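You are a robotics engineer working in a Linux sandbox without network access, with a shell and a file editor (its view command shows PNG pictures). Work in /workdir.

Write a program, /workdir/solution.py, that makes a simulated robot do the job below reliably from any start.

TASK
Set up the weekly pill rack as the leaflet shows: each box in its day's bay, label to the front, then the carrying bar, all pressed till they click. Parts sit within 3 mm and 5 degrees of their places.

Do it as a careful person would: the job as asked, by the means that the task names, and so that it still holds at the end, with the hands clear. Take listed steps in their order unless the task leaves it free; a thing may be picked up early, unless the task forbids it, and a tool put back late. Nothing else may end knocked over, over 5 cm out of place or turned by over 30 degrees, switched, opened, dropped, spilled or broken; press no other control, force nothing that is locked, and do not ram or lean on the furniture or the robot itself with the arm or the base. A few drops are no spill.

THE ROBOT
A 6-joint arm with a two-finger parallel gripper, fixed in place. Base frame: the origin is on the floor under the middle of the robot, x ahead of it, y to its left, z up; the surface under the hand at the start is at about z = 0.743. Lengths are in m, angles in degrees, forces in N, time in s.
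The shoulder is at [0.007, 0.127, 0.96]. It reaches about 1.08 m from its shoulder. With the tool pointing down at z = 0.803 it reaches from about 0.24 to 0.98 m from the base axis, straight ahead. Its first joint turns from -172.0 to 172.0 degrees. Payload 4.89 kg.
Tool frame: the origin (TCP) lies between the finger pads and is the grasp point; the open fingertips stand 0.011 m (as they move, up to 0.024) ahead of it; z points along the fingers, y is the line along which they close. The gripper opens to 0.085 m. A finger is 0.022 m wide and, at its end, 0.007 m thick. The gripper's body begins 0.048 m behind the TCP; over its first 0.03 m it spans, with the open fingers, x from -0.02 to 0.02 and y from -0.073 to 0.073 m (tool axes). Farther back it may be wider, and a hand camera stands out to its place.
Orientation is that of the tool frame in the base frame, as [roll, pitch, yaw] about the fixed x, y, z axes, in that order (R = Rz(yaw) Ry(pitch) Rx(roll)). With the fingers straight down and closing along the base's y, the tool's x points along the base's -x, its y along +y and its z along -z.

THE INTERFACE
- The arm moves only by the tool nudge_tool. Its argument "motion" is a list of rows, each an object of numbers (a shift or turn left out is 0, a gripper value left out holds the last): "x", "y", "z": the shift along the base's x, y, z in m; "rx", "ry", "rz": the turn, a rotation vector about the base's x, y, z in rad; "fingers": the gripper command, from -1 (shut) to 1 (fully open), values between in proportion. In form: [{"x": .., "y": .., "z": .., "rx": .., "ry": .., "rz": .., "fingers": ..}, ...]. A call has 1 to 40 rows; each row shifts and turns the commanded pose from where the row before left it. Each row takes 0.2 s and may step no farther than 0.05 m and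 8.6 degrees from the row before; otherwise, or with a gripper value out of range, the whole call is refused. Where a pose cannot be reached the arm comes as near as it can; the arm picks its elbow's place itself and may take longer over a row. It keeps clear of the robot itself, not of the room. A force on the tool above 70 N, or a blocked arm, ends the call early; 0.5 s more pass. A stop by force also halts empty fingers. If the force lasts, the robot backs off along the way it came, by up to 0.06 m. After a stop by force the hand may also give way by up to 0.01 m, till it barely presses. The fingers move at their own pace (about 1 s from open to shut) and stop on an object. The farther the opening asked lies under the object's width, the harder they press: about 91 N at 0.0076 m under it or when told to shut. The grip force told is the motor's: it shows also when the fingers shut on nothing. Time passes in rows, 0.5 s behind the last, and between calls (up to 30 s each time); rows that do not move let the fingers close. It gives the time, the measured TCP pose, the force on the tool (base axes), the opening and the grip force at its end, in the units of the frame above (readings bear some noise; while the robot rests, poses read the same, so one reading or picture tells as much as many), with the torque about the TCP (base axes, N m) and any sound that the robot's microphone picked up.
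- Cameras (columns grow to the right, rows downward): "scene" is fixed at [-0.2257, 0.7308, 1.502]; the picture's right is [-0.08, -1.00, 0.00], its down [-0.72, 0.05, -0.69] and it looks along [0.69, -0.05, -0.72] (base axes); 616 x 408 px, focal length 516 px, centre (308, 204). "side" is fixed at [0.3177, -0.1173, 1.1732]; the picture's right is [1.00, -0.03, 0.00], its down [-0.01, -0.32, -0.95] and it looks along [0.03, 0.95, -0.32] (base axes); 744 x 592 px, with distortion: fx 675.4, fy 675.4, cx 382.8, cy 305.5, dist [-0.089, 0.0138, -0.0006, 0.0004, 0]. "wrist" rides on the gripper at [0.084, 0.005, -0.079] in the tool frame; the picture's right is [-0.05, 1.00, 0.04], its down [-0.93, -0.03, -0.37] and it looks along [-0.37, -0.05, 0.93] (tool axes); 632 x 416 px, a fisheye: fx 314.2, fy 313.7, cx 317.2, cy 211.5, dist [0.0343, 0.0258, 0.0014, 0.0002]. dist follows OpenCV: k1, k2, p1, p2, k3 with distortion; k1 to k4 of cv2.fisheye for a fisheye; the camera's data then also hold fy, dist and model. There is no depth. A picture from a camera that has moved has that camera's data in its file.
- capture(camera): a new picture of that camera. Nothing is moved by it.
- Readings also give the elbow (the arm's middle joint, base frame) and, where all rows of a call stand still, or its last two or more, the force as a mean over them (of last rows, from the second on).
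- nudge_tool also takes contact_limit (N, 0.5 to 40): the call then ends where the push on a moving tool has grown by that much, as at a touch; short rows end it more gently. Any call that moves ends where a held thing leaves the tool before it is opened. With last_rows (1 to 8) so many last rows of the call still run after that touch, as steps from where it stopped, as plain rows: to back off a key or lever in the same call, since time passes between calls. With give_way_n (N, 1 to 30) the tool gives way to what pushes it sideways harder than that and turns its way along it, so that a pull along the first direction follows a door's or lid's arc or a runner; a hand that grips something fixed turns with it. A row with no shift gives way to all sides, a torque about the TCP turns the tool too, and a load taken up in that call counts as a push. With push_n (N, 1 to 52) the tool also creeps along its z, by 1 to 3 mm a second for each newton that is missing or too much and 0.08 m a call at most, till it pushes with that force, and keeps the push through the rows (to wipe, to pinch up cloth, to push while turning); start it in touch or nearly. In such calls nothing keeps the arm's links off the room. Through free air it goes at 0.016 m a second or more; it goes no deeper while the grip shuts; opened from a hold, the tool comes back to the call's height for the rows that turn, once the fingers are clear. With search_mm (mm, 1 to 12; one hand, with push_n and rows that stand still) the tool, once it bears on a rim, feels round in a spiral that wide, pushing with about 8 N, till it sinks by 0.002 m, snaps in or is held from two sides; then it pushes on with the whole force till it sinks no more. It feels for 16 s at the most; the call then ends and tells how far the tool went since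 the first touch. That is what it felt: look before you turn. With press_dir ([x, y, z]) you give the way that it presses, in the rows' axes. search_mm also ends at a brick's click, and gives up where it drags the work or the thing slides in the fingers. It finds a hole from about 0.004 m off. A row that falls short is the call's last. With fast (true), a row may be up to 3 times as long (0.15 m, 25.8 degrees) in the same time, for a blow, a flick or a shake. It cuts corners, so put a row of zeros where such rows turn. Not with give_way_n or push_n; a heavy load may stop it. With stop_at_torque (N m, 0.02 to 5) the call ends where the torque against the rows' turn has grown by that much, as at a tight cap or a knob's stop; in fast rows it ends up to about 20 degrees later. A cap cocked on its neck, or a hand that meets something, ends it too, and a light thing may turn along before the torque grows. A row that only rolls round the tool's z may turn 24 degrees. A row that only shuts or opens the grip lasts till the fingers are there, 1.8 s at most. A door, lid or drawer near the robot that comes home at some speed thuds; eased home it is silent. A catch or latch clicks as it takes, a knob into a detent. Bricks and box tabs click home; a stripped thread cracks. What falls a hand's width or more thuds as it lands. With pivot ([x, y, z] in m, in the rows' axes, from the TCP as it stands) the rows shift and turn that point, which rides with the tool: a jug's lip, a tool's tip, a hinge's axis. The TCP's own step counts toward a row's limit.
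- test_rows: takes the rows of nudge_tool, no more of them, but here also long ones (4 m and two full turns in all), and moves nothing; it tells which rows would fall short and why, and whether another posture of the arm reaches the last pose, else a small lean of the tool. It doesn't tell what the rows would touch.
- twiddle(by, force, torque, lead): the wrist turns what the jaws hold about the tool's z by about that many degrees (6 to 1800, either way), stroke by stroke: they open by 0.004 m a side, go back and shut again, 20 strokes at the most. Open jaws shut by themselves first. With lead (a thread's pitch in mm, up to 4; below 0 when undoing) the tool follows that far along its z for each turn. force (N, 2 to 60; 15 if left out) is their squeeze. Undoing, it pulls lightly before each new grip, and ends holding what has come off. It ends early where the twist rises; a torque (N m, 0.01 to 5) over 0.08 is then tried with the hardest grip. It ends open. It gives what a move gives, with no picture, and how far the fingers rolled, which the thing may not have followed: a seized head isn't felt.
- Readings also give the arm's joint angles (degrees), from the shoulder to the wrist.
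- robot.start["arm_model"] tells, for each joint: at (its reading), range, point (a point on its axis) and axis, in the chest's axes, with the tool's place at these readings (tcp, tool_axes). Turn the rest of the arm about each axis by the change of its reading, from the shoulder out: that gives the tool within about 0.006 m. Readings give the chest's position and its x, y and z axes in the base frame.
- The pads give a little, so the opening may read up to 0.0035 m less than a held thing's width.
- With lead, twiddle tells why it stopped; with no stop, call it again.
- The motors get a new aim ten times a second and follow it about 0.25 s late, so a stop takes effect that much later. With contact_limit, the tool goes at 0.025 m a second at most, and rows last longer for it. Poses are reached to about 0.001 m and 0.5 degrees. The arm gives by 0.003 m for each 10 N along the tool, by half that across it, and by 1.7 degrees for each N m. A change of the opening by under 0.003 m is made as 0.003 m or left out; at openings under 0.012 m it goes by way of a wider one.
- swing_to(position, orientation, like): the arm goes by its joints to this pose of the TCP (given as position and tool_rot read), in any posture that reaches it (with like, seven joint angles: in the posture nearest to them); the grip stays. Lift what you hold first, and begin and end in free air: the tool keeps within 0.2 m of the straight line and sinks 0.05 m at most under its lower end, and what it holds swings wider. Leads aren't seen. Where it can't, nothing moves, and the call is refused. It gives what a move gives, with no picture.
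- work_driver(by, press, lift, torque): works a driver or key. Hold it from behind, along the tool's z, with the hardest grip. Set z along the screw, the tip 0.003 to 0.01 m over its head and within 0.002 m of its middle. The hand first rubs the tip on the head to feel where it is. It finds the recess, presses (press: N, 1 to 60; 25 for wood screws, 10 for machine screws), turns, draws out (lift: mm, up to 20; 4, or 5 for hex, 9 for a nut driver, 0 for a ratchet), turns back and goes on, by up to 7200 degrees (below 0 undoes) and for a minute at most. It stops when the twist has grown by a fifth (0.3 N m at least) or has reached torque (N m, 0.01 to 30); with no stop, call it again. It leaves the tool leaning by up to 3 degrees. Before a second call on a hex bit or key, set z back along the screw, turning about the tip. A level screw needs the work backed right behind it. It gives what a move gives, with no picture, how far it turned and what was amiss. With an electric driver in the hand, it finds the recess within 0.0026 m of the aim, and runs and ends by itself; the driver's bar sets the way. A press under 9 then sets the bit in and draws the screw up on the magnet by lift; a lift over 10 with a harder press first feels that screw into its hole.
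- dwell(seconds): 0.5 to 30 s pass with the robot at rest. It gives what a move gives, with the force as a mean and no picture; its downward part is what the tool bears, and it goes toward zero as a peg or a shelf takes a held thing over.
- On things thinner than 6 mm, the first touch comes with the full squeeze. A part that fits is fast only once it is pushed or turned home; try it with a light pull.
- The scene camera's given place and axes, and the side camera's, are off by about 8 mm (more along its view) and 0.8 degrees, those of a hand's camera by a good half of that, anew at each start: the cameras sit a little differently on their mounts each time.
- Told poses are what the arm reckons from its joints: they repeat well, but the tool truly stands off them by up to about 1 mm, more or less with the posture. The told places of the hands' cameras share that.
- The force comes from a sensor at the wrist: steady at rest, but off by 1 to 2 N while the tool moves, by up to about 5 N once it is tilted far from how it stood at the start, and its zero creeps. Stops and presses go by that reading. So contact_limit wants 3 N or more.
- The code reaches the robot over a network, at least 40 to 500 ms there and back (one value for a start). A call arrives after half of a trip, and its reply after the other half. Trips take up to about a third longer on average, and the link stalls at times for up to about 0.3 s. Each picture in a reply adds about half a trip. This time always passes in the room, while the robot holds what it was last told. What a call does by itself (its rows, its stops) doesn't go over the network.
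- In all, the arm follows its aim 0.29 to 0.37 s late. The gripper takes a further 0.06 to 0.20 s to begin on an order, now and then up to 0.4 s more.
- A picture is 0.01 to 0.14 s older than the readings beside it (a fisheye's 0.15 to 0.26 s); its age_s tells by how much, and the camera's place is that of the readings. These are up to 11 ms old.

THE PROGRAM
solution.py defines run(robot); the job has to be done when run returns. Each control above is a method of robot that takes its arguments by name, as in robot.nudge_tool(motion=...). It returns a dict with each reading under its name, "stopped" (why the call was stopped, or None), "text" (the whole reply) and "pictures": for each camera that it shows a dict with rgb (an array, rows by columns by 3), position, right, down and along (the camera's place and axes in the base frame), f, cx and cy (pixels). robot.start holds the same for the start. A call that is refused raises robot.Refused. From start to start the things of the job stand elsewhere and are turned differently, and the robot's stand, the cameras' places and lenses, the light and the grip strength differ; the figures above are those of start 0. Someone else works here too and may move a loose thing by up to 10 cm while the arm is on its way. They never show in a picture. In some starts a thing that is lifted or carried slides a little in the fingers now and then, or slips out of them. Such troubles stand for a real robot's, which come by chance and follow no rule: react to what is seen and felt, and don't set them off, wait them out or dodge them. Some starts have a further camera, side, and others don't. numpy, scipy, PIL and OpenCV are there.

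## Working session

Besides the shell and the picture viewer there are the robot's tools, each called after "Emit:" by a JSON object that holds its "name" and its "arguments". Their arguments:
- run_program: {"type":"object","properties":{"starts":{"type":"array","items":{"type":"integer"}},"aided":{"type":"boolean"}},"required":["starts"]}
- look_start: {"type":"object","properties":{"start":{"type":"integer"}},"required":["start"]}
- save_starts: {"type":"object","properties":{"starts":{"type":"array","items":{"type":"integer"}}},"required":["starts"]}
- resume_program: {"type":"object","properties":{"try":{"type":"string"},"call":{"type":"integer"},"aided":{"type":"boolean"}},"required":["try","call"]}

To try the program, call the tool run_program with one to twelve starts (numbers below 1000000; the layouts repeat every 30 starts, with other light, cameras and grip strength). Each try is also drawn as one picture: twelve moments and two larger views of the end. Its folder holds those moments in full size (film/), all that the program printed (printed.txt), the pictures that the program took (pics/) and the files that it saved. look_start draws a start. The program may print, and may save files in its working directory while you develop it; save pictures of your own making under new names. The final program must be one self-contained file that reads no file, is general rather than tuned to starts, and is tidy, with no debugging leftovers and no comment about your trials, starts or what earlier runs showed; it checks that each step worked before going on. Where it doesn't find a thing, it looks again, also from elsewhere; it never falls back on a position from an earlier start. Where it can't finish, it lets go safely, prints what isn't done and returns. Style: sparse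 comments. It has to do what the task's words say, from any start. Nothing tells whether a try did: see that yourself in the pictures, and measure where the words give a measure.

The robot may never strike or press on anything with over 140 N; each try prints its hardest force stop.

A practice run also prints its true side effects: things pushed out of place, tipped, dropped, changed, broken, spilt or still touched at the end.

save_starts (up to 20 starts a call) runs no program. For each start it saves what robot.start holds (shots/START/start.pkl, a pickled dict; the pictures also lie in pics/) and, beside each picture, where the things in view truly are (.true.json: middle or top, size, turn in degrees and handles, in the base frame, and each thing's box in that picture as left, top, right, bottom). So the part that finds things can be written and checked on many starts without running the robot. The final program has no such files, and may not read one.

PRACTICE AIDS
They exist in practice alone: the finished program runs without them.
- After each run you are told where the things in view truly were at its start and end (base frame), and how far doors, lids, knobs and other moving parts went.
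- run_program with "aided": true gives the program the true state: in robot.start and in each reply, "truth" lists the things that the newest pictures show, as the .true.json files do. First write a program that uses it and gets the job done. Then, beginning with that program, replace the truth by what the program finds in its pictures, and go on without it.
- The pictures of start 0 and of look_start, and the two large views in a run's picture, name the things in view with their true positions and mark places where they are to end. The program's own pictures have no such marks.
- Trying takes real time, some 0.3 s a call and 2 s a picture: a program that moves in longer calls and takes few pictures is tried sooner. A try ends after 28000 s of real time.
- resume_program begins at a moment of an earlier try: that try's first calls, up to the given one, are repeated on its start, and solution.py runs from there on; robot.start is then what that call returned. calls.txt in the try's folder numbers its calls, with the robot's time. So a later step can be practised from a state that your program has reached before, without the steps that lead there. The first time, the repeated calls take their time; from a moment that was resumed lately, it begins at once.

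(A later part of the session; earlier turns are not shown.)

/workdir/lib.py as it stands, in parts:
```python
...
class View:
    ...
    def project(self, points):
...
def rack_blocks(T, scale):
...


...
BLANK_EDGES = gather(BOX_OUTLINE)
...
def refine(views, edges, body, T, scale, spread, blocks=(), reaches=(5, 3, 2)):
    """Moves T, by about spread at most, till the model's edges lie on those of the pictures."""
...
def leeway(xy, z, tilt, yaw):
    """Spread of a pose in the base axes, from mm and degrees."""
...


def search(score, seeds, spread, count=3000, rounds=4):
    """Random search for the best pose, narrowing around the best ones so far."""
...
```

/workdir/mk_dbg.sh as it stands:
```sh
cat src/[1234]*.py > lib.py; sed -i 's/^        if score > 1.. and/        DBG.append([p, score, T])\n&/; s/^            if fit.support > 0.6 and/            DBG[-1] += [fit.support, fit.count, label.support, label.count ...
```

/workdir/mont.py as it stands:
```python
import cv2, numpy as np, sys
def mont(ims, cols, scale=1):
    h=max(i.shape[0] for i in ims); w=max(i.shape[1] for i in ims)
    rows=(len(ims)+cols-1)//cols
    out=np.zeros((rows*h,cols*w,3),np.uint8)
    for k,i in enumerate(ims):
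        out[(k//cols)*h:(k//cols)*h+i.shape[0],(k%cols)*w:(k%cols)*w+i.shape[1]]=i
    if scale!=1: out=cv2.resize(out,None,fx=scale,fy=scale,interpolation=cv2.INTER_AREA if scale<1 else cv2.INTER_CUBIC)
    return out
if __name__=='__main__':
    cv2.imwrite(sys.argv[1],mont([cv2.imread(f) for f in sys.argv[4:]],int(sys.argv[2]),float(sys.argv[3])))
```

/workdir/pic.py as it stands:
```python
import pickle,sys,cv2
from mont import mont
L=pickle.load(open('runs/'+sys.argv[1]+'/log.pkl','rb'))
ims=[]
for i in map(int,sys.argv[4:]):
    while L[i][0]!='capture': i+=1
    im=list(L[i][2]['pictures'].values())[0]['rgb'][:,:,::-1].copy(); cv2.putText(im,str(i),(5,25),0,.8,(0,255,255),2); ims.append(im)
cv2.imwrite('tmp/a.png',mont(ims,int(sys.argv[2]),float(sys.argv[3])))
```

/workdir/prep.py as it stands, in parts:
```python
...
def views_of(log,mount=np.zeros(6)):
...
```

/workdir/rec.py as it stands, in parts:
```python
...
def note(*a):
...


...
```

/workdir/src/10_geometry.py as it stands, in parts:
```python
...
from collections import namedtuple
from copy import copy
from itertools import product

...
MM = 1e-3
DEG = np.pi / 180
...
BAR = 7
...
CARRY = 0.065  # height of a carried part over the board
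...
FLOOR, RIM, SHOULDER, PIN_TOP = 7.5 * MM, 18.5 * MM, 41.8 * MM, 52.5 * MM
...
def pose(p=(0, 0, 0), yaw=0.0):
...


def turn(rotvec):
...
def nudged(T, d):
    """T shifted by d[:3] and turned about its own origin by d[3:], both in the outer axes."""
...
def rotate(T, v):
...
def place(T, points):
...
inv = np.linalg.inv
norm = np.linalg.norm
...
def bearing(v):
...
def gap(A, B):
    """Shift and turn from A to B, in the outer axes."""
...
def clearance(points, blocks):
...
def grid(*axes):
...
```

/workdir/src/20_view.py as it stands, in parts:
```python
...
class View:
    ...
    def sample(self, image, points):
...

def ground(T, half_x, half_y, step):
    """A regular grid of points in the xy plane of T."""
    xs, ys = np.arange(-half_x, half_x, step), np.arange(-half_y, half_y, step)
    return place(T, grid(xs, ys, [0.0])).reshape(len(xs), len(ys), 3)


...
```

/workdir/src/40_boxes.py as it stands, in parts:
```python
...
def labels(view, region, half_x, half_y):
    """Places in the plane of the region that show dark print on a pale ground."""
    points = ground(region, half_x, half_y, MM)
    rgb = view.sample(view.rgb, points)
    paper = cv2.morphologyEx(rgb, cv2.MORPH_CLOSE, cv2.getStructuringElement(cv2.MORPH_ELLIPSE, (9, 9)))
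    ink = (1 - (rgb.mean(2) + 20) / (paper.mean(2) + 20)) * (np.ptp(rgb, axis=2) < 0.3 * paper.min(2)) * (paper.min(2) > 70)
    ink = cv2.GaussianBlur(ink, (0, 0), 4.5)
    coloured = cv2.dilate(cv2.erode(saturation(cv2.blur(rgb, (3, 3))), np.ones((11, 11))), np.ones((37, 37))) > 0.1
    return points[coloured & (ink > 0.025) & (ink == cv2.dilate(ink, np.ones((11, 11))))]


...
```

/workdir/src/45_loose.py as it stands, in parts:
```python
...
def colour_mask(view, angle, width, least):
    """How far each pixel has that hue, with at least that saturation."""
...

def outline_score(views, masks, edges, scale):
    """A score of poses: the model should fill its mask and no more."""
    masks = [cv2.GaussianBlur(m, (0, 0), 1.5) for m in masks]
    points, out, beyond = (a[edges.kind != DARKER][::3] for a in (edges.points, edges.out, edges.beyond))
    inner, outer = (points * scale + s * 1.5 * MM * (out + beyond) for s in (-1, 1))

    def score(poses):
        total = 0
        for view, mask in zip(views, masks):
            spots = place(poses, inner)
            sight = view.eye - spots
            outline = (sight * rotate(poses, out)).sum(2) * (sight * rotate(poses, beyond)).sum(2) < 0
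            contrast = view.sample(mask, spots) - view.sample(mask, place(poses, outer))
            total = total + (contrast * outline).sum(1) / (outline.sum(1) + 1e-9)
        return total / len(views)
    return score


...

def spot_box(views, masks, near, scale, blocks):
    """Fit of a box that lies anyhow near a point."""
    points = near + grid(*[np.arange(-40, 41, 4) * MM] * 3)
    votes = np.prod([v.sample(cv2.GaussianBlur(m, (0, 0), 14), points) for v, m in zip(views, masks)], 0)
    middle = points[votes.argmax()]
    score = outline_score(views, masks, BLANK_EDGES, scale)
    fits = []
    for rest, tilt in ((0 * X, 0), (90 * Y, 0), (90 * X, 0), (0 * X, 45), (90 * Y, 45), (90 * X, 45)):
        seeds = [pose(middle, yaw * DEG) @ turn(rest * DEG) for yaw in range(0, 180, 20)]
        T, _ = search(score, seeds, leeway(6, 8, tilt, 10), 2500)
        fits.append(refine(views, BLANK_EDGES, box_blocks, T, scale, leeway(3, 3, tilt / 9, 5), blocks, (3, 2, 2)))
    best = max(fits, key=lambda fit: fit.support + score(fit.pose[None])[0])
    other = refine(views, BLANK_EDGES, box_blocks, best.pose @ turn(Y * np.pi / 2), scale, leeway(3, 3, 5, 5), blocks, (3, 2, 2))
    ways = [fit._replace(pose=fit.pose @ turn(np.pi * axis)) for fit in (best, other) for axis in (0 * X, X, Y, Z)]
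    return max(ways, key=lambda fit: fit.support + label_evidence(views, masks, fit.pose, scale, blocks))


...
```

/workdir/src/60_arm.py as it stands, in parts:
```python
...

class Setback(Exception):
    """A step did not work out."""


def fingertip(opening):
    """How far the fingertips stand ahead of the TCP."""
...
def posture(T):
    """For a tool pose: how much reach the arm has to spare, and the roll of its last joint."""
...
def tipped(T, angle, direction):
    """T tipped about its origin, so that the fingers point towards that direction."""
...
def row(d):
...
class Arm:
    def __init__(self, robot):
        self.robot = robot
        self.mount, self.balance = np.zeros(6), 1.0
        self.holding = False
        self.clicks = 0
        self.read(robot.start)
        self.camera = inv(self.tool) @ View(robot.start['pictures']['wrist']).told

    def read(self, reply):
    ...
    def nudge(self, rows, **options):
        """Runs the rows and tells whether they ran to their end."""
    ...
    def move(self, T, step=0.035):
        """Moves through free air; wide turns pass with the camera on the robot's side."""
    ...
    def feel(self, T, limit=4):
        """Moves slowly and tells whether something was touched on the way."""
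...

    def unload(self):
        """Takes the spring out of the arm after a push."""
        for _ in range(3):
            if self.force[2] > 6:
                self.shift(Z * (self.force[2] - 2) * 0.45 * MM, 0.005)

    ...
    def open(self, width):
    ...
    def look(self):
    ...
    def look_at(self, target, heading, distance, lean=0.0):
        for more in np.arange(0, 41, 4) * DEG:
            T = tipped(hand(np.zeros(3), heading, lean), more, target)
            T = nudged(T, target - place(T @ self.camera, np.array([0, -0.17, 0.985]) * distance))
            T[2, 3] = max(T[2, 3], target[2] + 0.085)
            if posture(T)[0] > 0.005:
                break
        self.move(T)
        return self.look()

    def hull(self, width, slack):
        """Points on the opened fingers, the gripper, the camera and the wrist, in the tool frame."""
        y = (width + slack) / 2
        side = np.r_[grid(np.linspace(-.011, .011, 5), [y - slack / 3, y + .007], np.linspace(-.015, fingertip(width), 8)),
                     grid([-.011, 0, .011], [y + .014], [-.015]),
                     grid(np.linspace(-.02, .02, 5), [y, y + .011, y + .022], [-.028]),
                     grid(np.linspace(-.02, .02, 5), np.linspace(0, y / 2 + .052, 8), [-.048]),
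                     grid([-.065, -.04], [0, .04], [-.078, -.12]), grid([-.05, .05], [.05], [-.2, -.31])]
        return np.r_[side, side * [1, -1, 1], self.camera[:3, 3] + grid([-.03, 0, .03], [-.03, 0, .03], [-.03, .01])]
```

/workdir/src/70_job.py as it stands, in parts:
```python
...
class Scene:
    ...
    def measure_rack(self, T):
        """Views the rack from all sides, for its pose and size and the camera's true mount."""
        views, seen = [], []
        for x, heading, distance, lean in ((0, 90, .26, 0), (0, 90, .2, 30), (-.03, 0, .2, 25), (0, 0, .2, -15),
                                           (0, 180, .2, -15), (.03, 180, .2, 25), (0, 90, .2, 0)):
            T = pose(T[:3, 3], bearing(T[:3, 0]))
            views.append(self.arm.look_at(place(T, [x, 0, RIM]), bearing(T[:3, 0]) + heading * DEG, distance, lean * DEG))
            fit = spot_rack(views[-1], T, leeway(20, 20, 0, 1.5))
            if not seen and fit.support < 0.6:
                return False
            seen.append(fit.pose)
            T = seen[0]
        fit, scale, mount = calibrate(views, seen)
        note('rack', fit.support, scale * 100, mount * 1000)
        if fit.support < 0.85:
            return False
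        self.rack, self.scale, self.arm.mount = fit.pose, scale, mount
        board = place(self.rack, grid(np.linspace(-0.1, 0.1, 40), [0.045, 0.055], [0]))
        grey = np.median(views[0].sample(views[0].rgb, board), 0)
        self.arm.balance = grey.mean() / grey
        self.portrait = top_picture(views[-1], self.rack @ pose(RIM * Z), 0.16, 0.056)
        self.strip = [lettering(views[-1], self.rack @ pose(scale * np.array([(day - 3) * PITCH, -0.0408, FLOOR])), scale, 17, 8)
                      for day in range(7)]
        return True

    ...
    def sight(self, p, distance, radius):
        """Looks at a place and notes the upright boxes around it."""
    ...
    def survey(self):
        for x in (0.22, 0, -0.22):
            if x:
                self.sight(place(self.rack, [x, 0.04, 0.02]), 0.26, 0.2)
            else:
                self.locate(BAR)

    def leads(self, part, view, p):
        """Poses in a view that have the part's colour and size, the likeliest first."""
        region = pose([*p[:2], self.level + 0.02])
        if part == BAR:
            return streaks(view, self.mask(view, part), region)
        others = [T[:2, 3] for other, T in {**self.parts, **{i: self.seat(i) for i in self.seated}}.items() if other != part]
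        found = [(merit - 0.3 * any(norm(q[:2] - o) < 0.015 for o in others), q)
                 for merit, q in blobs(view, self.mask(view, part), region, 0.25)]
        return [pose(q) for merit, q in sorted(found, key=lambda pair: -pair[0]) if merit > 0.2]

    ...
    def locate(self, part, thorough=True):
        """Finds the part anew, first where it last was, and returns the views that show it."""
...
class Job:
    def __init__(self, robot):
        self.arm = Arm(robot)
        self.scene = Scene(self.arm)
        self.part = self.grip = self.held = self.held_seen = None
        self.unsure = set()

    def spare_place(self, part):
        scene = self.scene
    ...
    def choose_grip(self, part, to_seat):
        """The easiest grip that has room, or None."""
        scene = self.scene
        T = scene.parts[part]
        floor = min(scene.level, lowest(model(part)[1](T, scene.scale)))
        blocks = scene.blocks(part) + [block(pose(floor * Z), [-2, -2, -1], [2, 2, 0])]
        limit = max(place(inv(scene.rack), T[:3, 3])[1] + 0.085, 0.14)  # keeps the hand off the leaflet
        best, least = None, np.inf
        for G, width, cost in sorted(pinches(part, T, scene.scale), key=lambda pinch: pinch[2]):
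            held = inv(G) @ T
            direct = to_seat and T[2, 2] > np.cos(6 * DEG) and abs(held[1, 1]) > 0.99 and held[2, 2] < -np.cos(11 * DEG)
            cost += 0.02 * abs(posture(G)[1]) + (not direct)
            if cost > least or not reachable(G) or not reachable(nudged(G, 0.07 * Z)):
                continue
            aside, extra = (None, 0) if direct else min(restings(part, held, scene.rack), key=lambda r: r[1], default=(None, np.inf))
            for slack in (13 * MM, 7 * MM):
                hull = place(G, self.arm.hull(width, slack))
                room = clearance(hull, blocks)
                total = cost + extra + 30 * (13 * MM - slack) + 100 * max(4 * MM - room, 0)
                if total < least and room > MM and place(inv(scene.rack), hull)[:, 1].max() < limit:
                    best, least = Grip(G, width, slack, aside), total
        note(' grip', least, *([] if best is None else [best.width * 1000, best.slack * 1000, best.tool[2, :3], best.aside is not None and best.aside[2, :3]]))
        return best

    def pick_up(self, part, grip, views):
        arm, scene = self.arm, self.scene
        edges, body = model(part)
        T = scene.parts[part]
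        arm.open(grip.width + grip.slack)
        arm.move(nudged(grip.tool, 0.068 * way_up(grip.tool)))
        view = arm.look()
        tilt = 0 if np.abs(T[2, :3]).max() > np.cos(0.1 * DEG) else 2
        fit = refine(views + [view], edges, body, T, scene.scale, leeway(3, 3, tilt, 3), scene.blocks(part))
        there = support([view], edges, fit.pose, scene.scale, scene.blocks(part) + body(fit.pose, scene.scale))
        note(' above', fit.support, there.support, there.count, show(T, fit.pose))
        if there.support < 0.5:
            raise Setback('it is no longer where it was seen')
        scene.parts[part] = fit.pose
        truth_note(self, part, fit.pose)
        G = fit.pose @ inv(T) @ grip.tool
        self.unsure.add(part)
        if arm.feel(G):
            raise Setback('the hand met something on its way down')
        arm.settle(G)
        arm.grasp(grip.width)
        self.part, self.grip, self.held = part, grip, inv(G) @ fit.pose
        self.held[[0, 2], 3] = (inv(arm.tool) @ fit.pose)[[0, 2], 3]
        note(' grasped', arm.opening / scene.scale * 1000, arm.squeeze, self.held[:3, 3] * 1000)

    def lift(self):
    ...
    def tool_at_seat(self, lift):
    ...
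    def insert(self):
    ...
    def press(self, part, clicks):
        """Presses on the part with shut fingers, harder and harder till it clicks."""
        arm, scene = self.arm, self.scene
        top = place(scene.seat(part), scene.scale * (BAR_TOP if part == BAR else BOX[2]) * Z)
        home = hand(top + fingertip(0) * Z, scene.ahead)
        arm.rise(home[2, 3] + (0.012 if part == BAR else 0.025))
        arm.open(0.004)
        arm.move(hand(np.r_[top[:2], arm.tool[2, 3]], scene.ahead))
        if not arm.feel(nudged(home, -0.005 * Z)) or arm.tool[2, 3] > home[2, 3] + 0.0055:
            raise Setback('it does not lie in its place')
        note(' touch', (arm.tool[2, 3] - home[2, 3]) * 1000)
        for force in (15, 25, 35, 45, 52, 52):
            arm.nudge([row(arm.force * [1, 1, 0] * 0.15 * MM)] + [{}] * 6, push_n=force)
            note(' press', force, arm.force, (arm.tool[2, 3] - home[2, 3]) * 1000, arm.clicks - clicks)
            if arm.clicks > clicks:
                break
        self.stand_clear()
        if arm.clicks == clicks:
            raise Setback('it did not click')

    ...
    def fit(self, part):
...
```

```bash
cd /workdir && cat > moved.py <<'EOF'
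import pickle,sys,numpy as np
L=pickle.load(open('runs/'+sys.argv[1]+'/log.pkl','rb'))
last={}
for i,(n,k,r) in enumerate(L):
    for t in r.get('truth') or []:
        key=t['name'][:3]
        if key in sys.argv[2:]:
            if key not in last: print(i,t)
            if key in last and np.linalg.norm(np.subtract(t['centre'],last[key][1]['centre']))>.0015: print(last[key][0],'->',i,key,t['centre'],t['yaw'],t['tilt'],r.get('position'),r.get('tool_rot'))
            last[key]=(i,t)
EOF
python3 moved.py 010_start3 pil; python3 moved.py 010_start21 pil; grep -v "truth-est\|  day\|in hand" runs/010_start3/notes.txt | sed -n 1,62p;  grep -A28 "Thursday" runs/010_start21/notes.txt | grep -v "  day\|truth"
```

```text
3 {'name': 'pill rack leaflet', 'centre': [0.75, 0.742, 0.864], 'size': [0.42, 0.193, 0.265], 'yaw': -47.0, 'tilt': 0, 'foot_top_z': [0.731, 0.997]}
102 -> 103 pil [0.777, 0.76, 0.864] -43.0 0 [0.7773, 0.657, 0.8565] [162.9, 24.5, 142.3]
1 {'name': 'pill rack leaflet', 'centre': [0.688, 0.892, 0.867], 'size': [0.42, 0.193, 0.265], 'yaw': -40.0, 'tilt': 0, 'foot_top_z': [0.734, 0.999]}
[17] rack 0.99 99.48 [ 1.32  1.82 14.24 -5.2   0.9  -0.31]
[25]  examined 0.97 592 [ 15.73 130.56   0.49] [-0. -0.  1.]
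[27] Monday box
[29]  grip 0.02 49.04 13.0 [ 0.  0. -1.] False
[32]  above 0.86 0.82 84 [ 0.07 -0.06 -0.14  0.    0.    0.16]
[38]  grasped 49.36 42.0 [-0.55 -0.   22.19]
[39]   held day [ 0.77 -0.05  0.1  -0.12 -0.1  -0.13  0.41]
[42]   rack fit 0.94 140 [-0.81  0.11  0.   -0.   -0.    0.01]
[45]  lowered [ 0.09  0.43 -0.73 -0.2   0.   -0.03] [0.4 0.  1.3]
[50]  touch 1.65
[51]  press 15 [-1.1 -0.7 14.4] 1.45 0
[52]  press 25 [-1.3 -2.6 24.7] 1.35 0
[53]  press 35 [-2.9 -4.5 34.6] 1.15 0
[54]    heard snap
[54]  press 45 [-3.8 -3.9 44.7] 0.55 1
[56]    STOPPED stopped in row 3: the held thing left the tool; the commanded pose is now the measured one
[60]   rack fit 0.98 274 [-0.1   0.25 -0.   -0.    0.   -0.05]
[60]  seated 0.96 70 [-0.94  0.78 -1.33  0.13 -0.27  0.71]
[60] Tuesday box
[62]  grip 0.03 49.04 13.0 [ 0. -0. -1.] False
[65]  above 0.92 0.85 87 [-0.08 -0.11  0.02  0.   -0.   -0.26]
[71]  grasped 49.36 41.9 [ 0.3   0.   22.22]
[72]   held day [ 0.21  0.83 -0.12  0.17 -0.02 -0.01  0.04]
[74]    STOPPED stopped in row 11: the held thing left the tool; the commanded pose is now the measured one
[74] SETBACK it slipped out of the fingers
[78]   rack fit 0.85 240 [ 0.16  0.2  -0.    0.   -0.   -0.03]
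[86]  examined 0.4 65 [104.16   8.99  28.97] [0.59 0.68 0.44]
[93]  examined 0.49 82 [99.96  1.21 32.61] [-0.6   0.5   0.63]
[101]  examined 0.47 76 [100.34  -2.08  32.72] [-0.83  0.29  0.47]
[108]  examined 0.42 81 [ 76.97 301.64  52.98] [ 0.75 -0.66  0.03]
[118]  examined 0.81 123 [97.57 -5.25 32.02] [-0.3  -0.29  0.91]
[118]  grip 1.15 28.35 13.0 [ 0.    0.3  -0.95] [-0.34 -0.   -0.94]
[121]  above 0.87 0.87 89 [-0.19  0.2  -0.23  0.7   0.39 -0.13]
[124]  grasped 28.45 42.8 [ 0.05  0.   23.62]
[128]  set aside True -7.05
[140]  examined 0.77 147 [  -0.14 -180.15    8.18] [-0. -0.  1.]
[140]  grip 0.03 49.04 13.0 [ 0. -0. -1.] False
[144]  above 0.83 0.8 82 [ 0.01  0.14 -0.    0.    0.   -0.18]
[150]  grasped 49.36 42.6 [-0.04 -0.   21.82]
[151]   held day [ 0.12  0.8  -0.16  0.12 -0.06 -0.06 -0.01]
[154]   rack fit 0.9 160 [-0.63  0.3   0.    0.   -0.   -0.04]
[161]  lowered [-0.1  -0.15 -1.9  -0.2   0.   -0.21] [0.1 0.7 1. ]
[166]  touch 1.85
[167]  press 15 [-1.5 -1.  14.9] 1.45 0
[168]  press 25 [-3.6 -2.6 25. ] 1.35 0
[169]    heard snap
[169]  press 35 [-5.6 -4.2 35. ] 0.35 1
[171]    STOPPED stopped in row 3: the held thing left the tool; the commanded pose is now the measured one
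[175]   rack fit 0.97 256 [-0.21  0.28 -0.   -0.    0.   -0.04]
[175]  seated 0.97 71 [-0.71  0.63 -1.05  0.13  0.03  0.54]
[175] Wednesday box
[177]  grip 0.02 49.04 13.0 [ 0.  0. -1.] False
[180]  above 0.87 0.79 81 [ 0.21 -0.27  0.61  0.   -0.   -0.28]
[186]  grasped 49.36 42.2 [ 0.09 -0.   21.8 ]
[187]   held day [ 0.03  0.16  0.78 -0.04 -0.07 -0.09 -0.06]
[190]   rack fit 0.93 127 [ 0.12  0.4  -0.    0.    0.   -0.12]
[194]  lowered [ 0.03 -0.06 -1.92 -0.2   0.2   0.05] [0.3 0.2 0.4]
[199]  touch 2.05
[200]  press 15 [ 0.8 -4.2 14.3] 1.55 0
[201]  press 25 [-1.6 -4.6 25. ] 1.45 0
[202]  press 35 [-1.4 -4.5 34.9] 1.25 0
[203]    heard snap
[136] Thursday box
[138]  grip 0.03 47.6 13.0 [ 0.  0. -1.] False
[141]  above 0.7 0.76 78 [ 0.06  0.2  -1.79  0.   -0.   -0.27]
[142] SETBACK the hand met something on its way down
[146]   rack fit 0.89 221 [ 0.16 -0.21 -0.   -0.    0.   -0.02]
[154]  examined 0.77 148 [252.96  96.8   14.99] [ 0.01 -0.02  1.  ]
[154]  grip 0.03 47.6 13.0 [ 0.   -0.02 -1.  ] False
[157]  above 0.77 0.68 69 [-0.11 -0.28  0.35  1.28  0.92  0.98]
[158] SETBACK the hand met something on its way down
[162]   rack fit 0.9 223 [ 0.19 -0.04  0.   -0.    0.    0.02]
[170]  examined 0.74 143 [252.68  97.07  14.63] [ 0. -0.  1.]
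[170]  grip 0.02 47.6 13.0 [ 0. -0. -1.] False
[173]  above 0.74 0.51 52 [-0.25 -0.24  0.56 -0.   -0.   -0.1 ]
[174] SETBACK the hand met something on its way down
[178]   rack fit 0.89 221 [-0.06  0.12 -0.   -0.    0.   -0.02]
[186]  examined 0.73 141 [252.8   96.75  14.97] [ 0.01 -0.04  1.  ]
[186]  grip 0.05 47.6 13.0 [-0.09 -0.04 -1.  ] False
[189]  above 0.81 0.72 73 [-0.14 -0.27  0.26  2.35  0.63  1.17]
```

```bash
cd /workdir && cat > calls.py <<'EOF'
import pickle,sys,numpy as np
L=pickle.load(open('runs/'+sys.argv[1]+'/log.pkl','rb'))
ids=[]
for a in sys.argv[2:]:
    ids+=range(int(a.split('-')[0]),int(a.split('-')[-1])+1)
for i in ids:
    n,k,r=L[i]
    if n=='capture': print(i,'capture'); continue
    m=k.get('motion',[])
    print(i,len(m),np.round([sum(x.get(a,0) for x in m)*1000 for a in 'xyz'],1),{a:b for a,b in k.items() if a!='motion'},r['time'],r['position'],r['tool_rot'],r['force'],r['moment'],r['gripper_width'],r['grasp_force'],(r['stopped'] or '')[:60],r.get('heard',''))
EOF
python3 calls.py 010_start21 140 142-144 156 158 172 174 188 190 204-210; python3 pic.py 010_start21 2 0.8 141 154; cp tmp/a.png tmp/b.png;  python3 pic.py 010_start3 2 0.8 82 86; python3 mont.py tmp/c.png 1 1 tmp/a.png tmp/b.png
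```

```text
140 6 [-30.5 -26.  -20.1] {} 269.7 [0.7155, 0.5486, 0.8463] [179.9, 0.2, -113.0] [-0.4, -0.7, 0.0] [0.09, -0.04, 0.01] 0.0612 0.0  
142 20 [  0.4  -0.4 -70.1] {'contact_limit': 4} 274.4 [0.7162, 0.5485, 0.7839] [179.8, 0.2, -113.5] [0.3, -0.6, 1.0] [0.0, 0.09, 0.05] 0.0612 0.0 stopped in row 18: the force on the tool changed by as much  
143 9 [ 0.   0.  87.4] {} 277.0 [0.7163, 0.5482, 0.8713] [179.8, 0.2, -113.5] [-0.3, -0.7, 0.3] [0.11, 0.0, -0.02] 0.0612 0.0  
144 2 [0 0 0] {} 278.6 [0.7162, 0.5483, 0.8713] [179.8, 0.2, -113.5] [-0.3, -0.8, 0.3] [0.13, -0.01, -0.01] 0.0852 0.1  
156 10 [ -6.1   0.9 -31.5] {} 302.5 [0.7137, 0.5487, 0.8459] [-178.7, -0.1, -114.4] [-0.5, -0.9, 0.2] [0.12, -0.07, 0.0] 0.0612 0.0  
158 19 [  2.3  -0.6 -67.6] {'contact_limit': 4} 307.1 [0.7152, 0.549, 0.784] [179.7, -0.6, -113.8] [0.2, -0.6, 1.3] [0.06, 0.02, 0.01] 0.0612 0.0 stopped in row 18: the force on the tool changed by as much  
172 10 [ -4.3   0.9 -31.3] {} 335.9 [0.7156, 0.5486, 0.8456] [179.8, -0.2, -113.1] [-0.2, -0.7, 0.9] [0.1, -0.02, -0.02] 0.0612 0.0  
174 19 [  0.3  -0.6 -67.4] {'contact_limit': 4} 340.6 [0.7154, 0.5484, 0.7843] [-179.9, 0.1, -113.6] [-0.2, -1.1, 1.0] [0.11, -0.04, 0.02] 0.0612 0.0 stopped in row 18: the force on the tool changed by as much  
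188 10 [ -8.9  -0.9 -32.5] {} 369.0 [0.7114, 0.5477, 0.846] [-178.1, 4.9, -114.1] [-0.6, -0.8, 0.4] [0.11, -0.04, 0.02] 0.0612 0.1  
190 19 [  3.8  -1.4 -67.9] {'contact_limit': 4} 373.5 [0.7144, 0.5457, 0.7834] [179.8, 4.0, -113.2] [-0.8, -1.2, 0.4] [0.14, -0.12, 0.02] 0.0612 0.1 stopped in row 18: the force on the tool changed by as much  
204 10 [ -4.4  -0.3 -32.6] {} 402.0 [0.7158, 0.5479, 0.8449] [-179.9, 0.2, -113.3] [-1.2, -0.9, -0.1] [0.14, -0.16, 0.01] 0.0612 0.1  
205 capture
206 19 [  0.1   0.  -66.8] {'contact_limit': 4} 406.9 [0.7157, 0.5479, 0.7783] [-180.0, 0.2, -113.3] [-0.8, -0.8, -0.4] [0.12, -0.1, -0.01] 0.0612 0.0  
207 2 [0 0 0] {} 409.3 [0.7156, 0.548, 0.7787] [-180.0, 0.1, -113.3] [-0.6, -0.5, 0.4] [0.08, -0.06, 0.01] 0.0485 46.9  
208 capture
209 8 [ 0.   0.  64.2] {} 412.1 [0.7157, 0.5479, 0.8429] [-180.0, 0.1, -113.3] [-0.2, -0.5, -0.6] [0.06, -0.02, 0.0] 0.0485 47.2  
210 10 [-124.5   53.     0.2] {} 414.8 [0.5915, 0.6006, 0.8428] [-179.9, -0.3, -134.3] [-0.3, -0.9, 0.2] [0.13, -0.03, 0.0] 0.0485 46.8  
```

View /workdir/tmp/c.png

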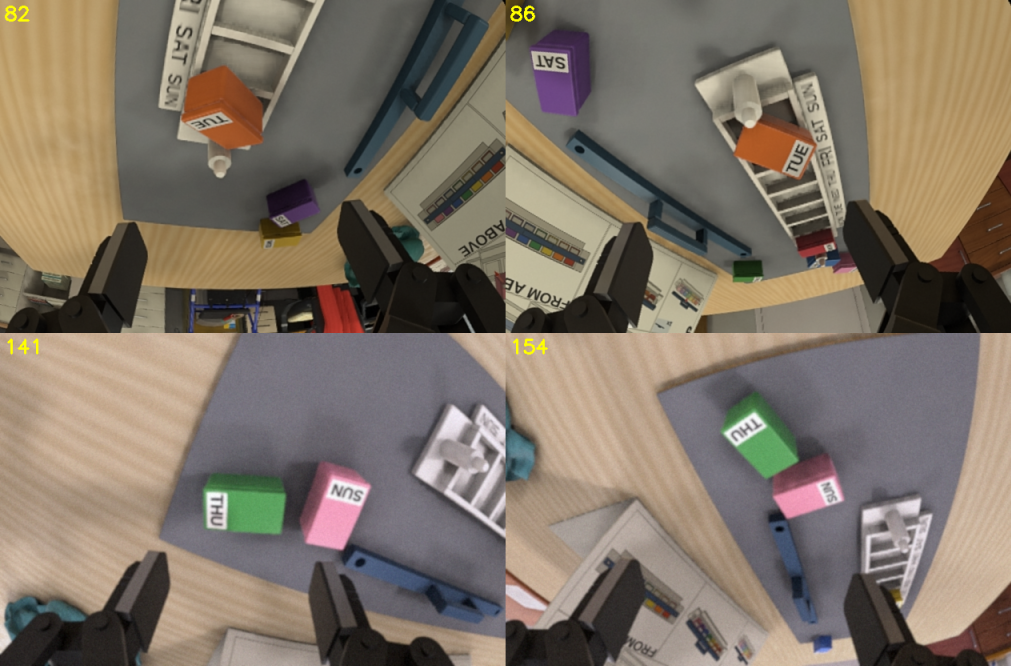

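```bash
cd /workdir && python3 - <<'EOF'
import pickle,numpy as np
L=pickle.load(open('runs/010_start21/log.pkl','rb'))
for i in (141,157,173,189,205,208):
    print(i,[(t['name'][:3],t['centre'],t['yaw'],t['tilt']) for t in L[i][2]['truth'] if t['name'][:3] in ('thu','sun','pil')])
print(L[142][2]['text'][:700])
EOF
python3 - <<'EOF'
import sys; sys.path.insert(0,'/workdir')
import pickle,cv2
from mont import mont
L=pickle.load(open('/workdir/runs/010_start21/log.pkl','rb'))
im=L[208][2]['pictures']['wrist']['rgb'][:,:,::-1]
cv2.imwrite('/workdir/tmp/a.png',cv2.resize(((im[140:,150:]/255)**.6*255).astype('uint8'),None,fx=1.6,fy=1.6))
EOF
ls runs/010_start21/film
```

```text
141 [('thu', [0.716, 0.548, 0.757], 67.0, 0), ('sun', [0.662, 0.569, 0.757], -34.0, 0), ('pil', [0.688, 0.892, 0.867], -40.0, 0)]
157 [('thu', [0.716, 0.548, 0.757], 67.0, 0), ('sun', [0.662, 0.569, 0.757], -33.0, 0), ('pil', [0.688, 0.892, 0.867], -40.0, 0)]
173 [('thu', [0.716, 0.548, 0.757], 67.0, 0), ('sun', [0.662, 0.569, 0.757], -33.0, 0), ('pil', [0.688, 0.892, 0.867], -40.0, 0)]
189 [('thu', [0.716, 0.548, 0.757], 67.0, 0), ('sun', [0.662, 0.569, 0.757], -33.0, 0), ('pil', [0.688, 0.892, 0.867], -40.0, 0)]
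205 [('thu', [0.716, 0.548, 0.757], 67.0, 0), ('sun', [0.662, 0.57, 0.757], -33.0, 0), ('pil', [0.688, 0.892, 0.867], -40.0, 0)]
208 [('thu', [0.716, 0.548, 0.758], 67.0, 1), ('sun', [0.661, 0.571, 0.757], -32.0, 0), ('pil', [0.688, 0.892, 0.867], -40.0, 0)]
time: 274.4
position: [0.7162, 0.5485, 0.7839]
tool_rot: [179.8, 0.2, -113.5]
force: [0.3, -0.6, 1.0]
moment: [0.0, 0.09, 0.05]
gripper_width: 0.0612
grasp_force: 0.0
joint angles: [30.8, 62.1, 0.0, 47.6, 109.8, 89.7, -35.8]
elbow: [0.379, 0.1981, 1.159]
joints allow a turn about the tool's z of: [210.0, -140.0]
chest position: [-0.0001, 0.0, 0.9601]
chest axes: [[1.0, 0.0, 0.0], [0.0, 1.0, 0.0], [0.0, 0.0, 1.0]]
stopped in row 18: the force on the tool changed by as much as was asked; the commanded pose now lies on the row's line, as far along as the tool got
00_0s.png
01_43s.png
02_70s.png
03_108s.png
04_138s.png
05_197s.png
06_249s.png
07_345s.png
08_430s.png
09_601s.png
10_703s.png
11_791s.png
```

View /workdir/tmp/a.png

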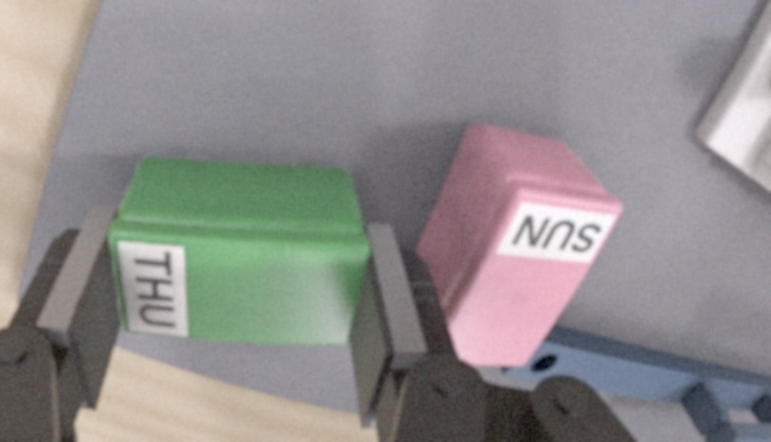

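```bash
cd /workdir && python3 - <<'EOF'
p='src/45_loose.py'; s=open(p).read()
s=s.replace('''def outline_score(views, masks, edges, scale):
    """A score of poses: the model should fill its mask and no more."""
    masks = [cv2.GaussianBlur(m, (0, 0), 1.5) for m in masks]''','''def outline_score(views, masks, edges, scale, blur=1.5):
    """A score of poses: the model should fill its mask and no more."""
    masks = [cv2.GaussianBlur(m, (0, 0), blur) for m in masks]''')
s=s.replace("s * 1.5 * MM * (out + beyond)","s * blur * MM * (out + beyond)")
a=s.index("    score = outline_score(views, masks, BLANK_EDGES, scale)"); b=s.index("    best = max(fits, key=lambda fit: fit.support + score(fit.pose[None])[0])")
s=s[:a]+'''    rough, score = (outline_score(views, masks, BLANK_EDGES, scale, blur) for blur in (3, 1.5))
    flat = [pose(middle, yaw * DEG) @ turn(rest * DEG) for rest in (0 * X, 90 * X, 90 * Y) for yaw in range(0, 180, 10)]
    tilted = nudged(pose(middle), np.c_[np.zeros((1500, 3)), Rotation.random(1500, 0).as_rotvec()])
    fits = []
    for seeds, count, tilt in ((np.array(flat), 4, 0), (tilted, 10, 15)):
        for T in distinct(seeds[np.argsort(-rough(seeds))], count):
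            T, _ = search(rough, [T], leeway(6, 6, tilt, 15), 300, 2)
            T, _ = search(score, [T], leeway(2.5, 2.5, tilt / 2, 8), 200, 2)
            fits.append(refine(views, BLANK_EDGES, box_blocks, T, scale, leeway(3, 3, tilt / 2, 8), blocks, (4, 3, 2, 2)))
'''+s[b:]
s=s.replace('''def spot_box(''','''def distinct(poses, count):
    """The first few poses in which a box would not look alike."""
    for _ in range(count):
        yield poses[0]
        poses = poses[np.abs((poses * poses[0])[:, :3, :3].sum(1)).min(1) < np.cos(25 * DEG)]


def spot_box(''')
open(p,'w').write(s)
EOF
sh mk_dbg.sh; cat > t_tum.py <<'EOF'
from prep import *
import time, lib
L=pickle.load(open('runs/010_start3/log.pkl','rb'))
m=np.array([ 1.32 , 1.82, 14.24 ,-5.2  , 0.9 , -0.31])*MM; s=0.9948
V=dict(zip([i for i,l in enumerate(L) if l[0]=='capture'],views_of(L,m)))
K=list(V)
R=pose([0.508,0.52,0.739],-51.3*DEG)@pose(.009*Y)
for last in (86,93,101,118,140):
    ids=K[K.index(last)-2:K.index(last)+1]
    t=[t for t in L[ids[1]][2]['truth'] if t['name'][:3]=='tue'][0]
    vs=[V[i] for i in ids]
    t0=time.time()
    f=spot_box(vs,[colour_mask(v,22*DEG,13*DEG,.54) for v in vs],np.array(t['centre'])+[.01,.01,-.015],s,rack_blocks(R,s))
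    print(t['centre'],t['yaw'],t['tilt'],'|',f.pose[:3,3]*1000,bearing(f.pose[:3,0])/DEG,np.arccos(f.pose[2,2])/DEG,f.support,time.time()-t0)
EOF
python3 t_tum.py
```

```text
[0.571, 0.446, 0.771] -96.0 25 | [571.22 444.94 770.77] -95.78939549929476 24.53863912613463 0.8108108108108109 2.224231481552124
[0.571, 0.446, 0.771] -96.0 25 | [578.46 447.64 770.58] 129.73719592179606 51.96071795941168 0.45121951219512196 1.830195426940918
[0.571, 0.446, 0.771] -96.0 25 | [571.03 445.21 770.63] -96.06349802679979 25.048629959130214 0.777027027027027 1.9776158332824707
[0.571, 0.446, 0.771] -96.0 25 | [574.24 445.43 768.97] -95.3598391101774 25.52919685618136 0.5142857142857142 1.7746310234069824
[0.374, 0.413, 0.747] -51.0 0 | [379.87 417.96 737.67] 127.96883559810361 89.99999346858756 0.5208333333333334 1.909576416015625
```

```bash
cd /workdir && cat >> t_tum.py <<'EOF'
from mont import mont
ims=[]
for last in (93,140):
    ids=K[K.index(last)-2:K.index(last)+1]
    t=[t for t in L[ids[1]][2]['truth'] if t['name'][:3]=='tue'][0]
    for i in ids:
        v=V[i]; u=v.project(np.array(t['centre'])).astype(int); sl=np.s_[u[1]-80:u[1]+80,u[0]-80:u[0]+80]
        ims+= [v.rgb[sl][:,:,::-1].astype('uint8'), np.dstack([colour_mask(v,22*DEG,13*DEG,.54)[sl]*255]*3).astype('uint8')]
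cv2.imwrite('tmp/a.png',mont(ims,6,1.2))
EOF
python3 t_tum.py >/dev/null
```

```text
(no output)
```

View /workdir/tmp/a.png

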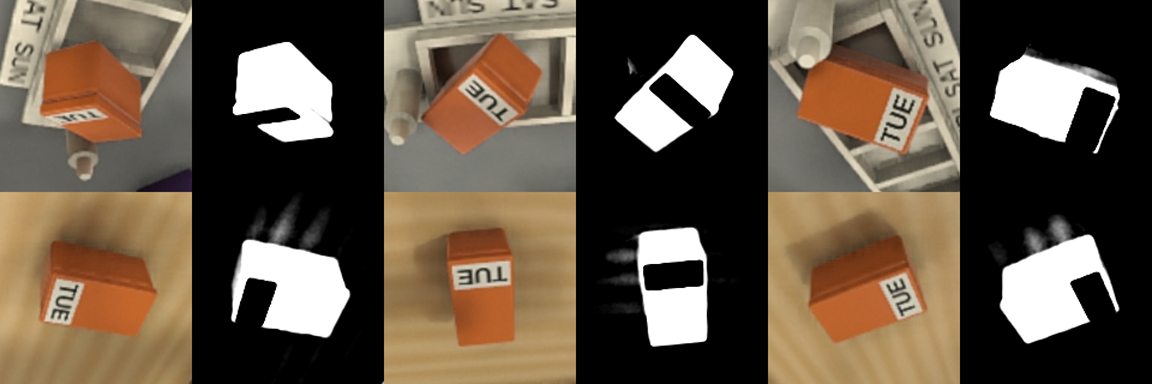

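```bash
cd /workdir && python3 - <<'EOF'
p='src/45_loose.py'; s=open(p).read()
s=s.replace('''    votes = np.prod([v.sample(cv2.GaussianBlur(m, (0, 0), 14), points) for v, m in zip(views, masks)], 0)
    middle = points[votes.argmax()]
    rough, score = (outline_score(views, masks, BLANK_EDGES, scale, blur) for blur in (3, 1.5))''','''    whole = [cv2.morphologyEx(cv2.morphologyEx(m, cv2.MORPH_OPEN, disc(2)), cv2.MORPH_CLOSE, disc(35)) for m in masks]
    votes = np.prod([v.sample(cv2.GaussianBlur(m, (0, 0), 14), points) for v, m in zip(views, whole)], 0)
    middle = points[(votes >= 0.6 * votes.max()) & (norm(points - points[votes.argmax()], axis=1) < 0.03)].mean(0)
    rough, score = (outline_score(views, whole, BLANK_EDGES, scale, blur) for blur in (3, 1.5))''')
s=s.replace("cv2.morphologyEx(m, cv2.MORPH_OPEN, disc(2))","m")
open(p,'w').write(s)
p='src/20_view.py'; s=open(p).read()
s=s.replace('''def ground(''','''def disc(size):
    return cv2.getStructuringElement(cv2.MORPH_ELLIPSE, (size, size))


def ground(''')
open(p,'w').write(s)
p='src/40_boxes.py'; s=open(p).read()
s=s.replace("cv2.getStructuringElement(cv2.MORPH_ELLIPSE, (9, 9))","disc(9)")
open(p,'w').write(s)
EOF
sh mk_dbg.sh; python3 t_tum.py
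```

```text
[0.571, 0.446, 0.771] -96.0 25 | [571.2  444.92 770.8 ] -95.75968383028251 24.578873713274305 0.8243243243243243 1.8754560947418213
[0.571, 0.446, 0.771] -96.0 25 | [571.06 445.19 770.47] -95.96353379753678 23.989090287003965 0.815068493150685 2.1514506340026855
[0.571, 0.446, 0.771] -96.0 25 | [571.   445.16 770.68] -95.95946828741964 25.134151436827455 0.8108108108108109 1.8886218070983887
[0.571, 0.446, 0.771] -96.0 25 | [570.93 445.25 770.55] -96.25943057942318 25.241152658496098 0.8243243243243243 2.1778533458709717
[0.374, 0.413, 0.747] -51.0 0 | [373.43 412.41 746.47] -50.766371693444526 1.1952028143320519 0.765625 1.665839433670044
```

```bash
cd /workdir && python3 - <<'EOF'
p='src/60_arm.py'; s=open(p).read()
s=s.replace('''        self.holding = False
        self.clicks = 0
''','''        self.area = None
        self.holding = False
        self.clicks = 0
''')
s=s.replace('''            if posture(T)[0] > 0.005:
                break
        self.move(T)
        return self.look()
''','''            if posture(T)[0] > 0.005 and not self.trespass(place(T, self.hull(0.085, 0))):
                break
        while posture(T)[0] < 0.005 or self.trespass(place(T, self.hull(0.085, 0))):
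            T[:2, 3] *= 0.99
        self.move(T)
        return self.look()

    def trespass(self, points):
        """How far the points reach beyond the work area, to where the leaflet leans."""
        return 0 if self.area is None else max((place(inv(self.area), points) @ [0, 1, -0.3]).max() - 0.18, 0)
''')
s=s.replace('''        y = (width + slack) / 2
        side = np.r_[grid(np.linspace(-.011, .011, 5), [y - slack / 3, y + .007], np.linspace(-.015, fingertip(width), 8)),
                     grid([-.011, 0, .011], [y + .014], [-.015]),
''','''        y, across = (width + slack) / 2, np.linspace(-.011, .011, 5)
        side = np.r_[grid(across, [y - slack / 3, y + .007], np.linspace(-.015, fingertip(width), 8)),
                     grid(0.7 * across, [y + .0135], np.linspace(-.015, fingertip(width) - .004, 7)),
''')
open(p,'w').write(s)
p='src/70_job.py'; s=open(p).read()
s=s.replace("        self.rack, self.scale, self.arm.mount = fit.pose, scale, mount\n","        self.rack, self.scale, self.arm.mount, self.arm.area = fit.pose, scale, mount, fit.pose\n")
s=s.replace('''        for x in (0.22, 0, -0.22):
            if x:
                self.sight(place(self.rack, [x, 0.04, 0.02]), 0.26, 0.2)
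            else:
                self.locate(BAR)
''','''        for x in (-0.22, 0.22):
            self.sight(place(self.rack, [x, 0.04, 0.02]), 0.26, 0.2)
        with suppress(Setback):
            self.locate(BAR)
''')
s=s.replace("key=lambda pair: -pair[0]) if merit > 0.2]","key=lambda pair: -pair[0]) if merit > 0.2 and self.arm.trespass(q) < 0.03]")
s=s.replace("        limit = max(place(inv(scene.rack), T[:3, 3])[1] + 0.085, 0.14)  # keeps the hand off the leaflet\n","        limit = self.arm.trespass(T[:3, 3] + 0.04 * scene.rack[:3, 1]) + 0.01\n")
s=s.replace("            cost += 0.02 * abs(posture(G)[1]) + (not direct)\n","""            alike = sum(norm(gap(G, F)[:3]) < 0.02 and abs(G[:3, 1] @ F[:3, 1]) > 0.9 for F in self.balked)
            cost += 0.02 * abs(posture(G)[1]) + (not direct) + 0.8 * alike
""")
s=s.replace('''                room = clearance(hull, blocks)
                total = cost + extra + 30 * (13 * MM - slack) + 100 * max(4 * MM - room, 0)
                if total < least and room > MM and place(inv(scene.rack), hull)[:, 1].max() < limit:
''','''                room, beyond = clearance(hull, blocks), self.arm.trespass(hull)
                total = cost + extra + 30 * (13 * MM - slack) + 100 * max(4 * MM - room, 0) + 50 * beyond
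                if total < least and room > MM and beyond < limit:
''')
s=s.replace("        self.unsure = set()\n","        self.unsure = set()\n        self.balked = []\n")
s=s.replace("        if arm.feel(G):\n","        if arm.feel(G):\n            self.balked.append(G)\n")
s=s.replace('''        for force in (15, 25, 35, 45, 52, 52):
            arm.nudge([row(arm.force * [1, 1, 0] * 0.15 * MM)] + [{}] * 6, push_n=force)
''','''        for force in (15, 25, 35, 45, 52, 58):
            arm.push(force)
''')
open(p,'w').write(s)
p='src/60_arm.py'; s=open(p).read()
s=s.replace('''    def unload(self):''','''    def push(self, force):
        """Pushes down with that force, easing any sideways load."""
        if force <= 52:
            self.nudge([row(self.force * [1, 1, 0] * 0.15 * MM)] + [{}] * 6, push_n=force)
        else:
            self.nudge([row((52 - force) * GIVE * Z)] + [{}] * 6)

    def unload(self):''')
s=s.replace("(self.force[2] - 2) * 0.45 * MM","(self.force[2] - 2) * GIVE")
s=s.replace('''class Setback(Exception):''','''GIVE = 0.45 * MM  # per newton of push


class Setback(Exception):''')
open(p,'w').write(s)
p='src/10_geometry.py'; s=open(p).read()
s=s.replace("from copy import copy\n","from contextlib import suppress\nfrom copy import copy\n")
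open(p,'w').write(s)
EOF
cat > drop.py <<'EOF'


# test harness: lets go of things on the way
_DROP = dict(box=0.6, bar=1.0, most=1, tilt=40)
_count = {}
_insert = Job.insert


def _dropping_insert(self):
    rng = np.random.default_rng(int(self.scene.scale * 1e7) + len(_LOG))
    arm = self.arm
    if _count.get(self.part, 0) < _DROP['most'] and rng.random() < _DROP['bar' if self.part == BAR else 'box']:
        _count[self.part] = _count.get(self.part, 0) + 1
        self.lift()
        T = self.tool_at_seat(CARRY - (SHOULDER if self.part == BAR else FLOOR))
        T = nudged(arm.tool, gap(arm.tool, T) * min(rng.uniform(0.2, 1.15), 1) * [1, 1, 1, 0, 0, self.part == BAR])
        if self.part != BAR:
            T = nudged(tipped(T, rng.uniform(0, _DROP['tilt']) * DEG, rotate(self.scene.rack, np.array([rng.uniform(-2, 2), 1, 0]))), 0.015 * Z)
        else:
            T = tipped(T, rng.uniform(0, _DROP['tilt']) * DEG, self.scene.rack[:3, 1])
        arm.move(T, 0.02)
        note('DROP')
        arm.nudge([{'fingers': 0.6, 'x': rng.uniform(-.01, .01), 'y': rng.uniform(-.01, .01)}] * 3 + [{}] * 4)
    _insert(self)


Job.insert = _dropping_insert
EOF
cat src/*.py rec.py drop.py > solution.py; python3 -c "import solution"
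```

```text
(no output)
```

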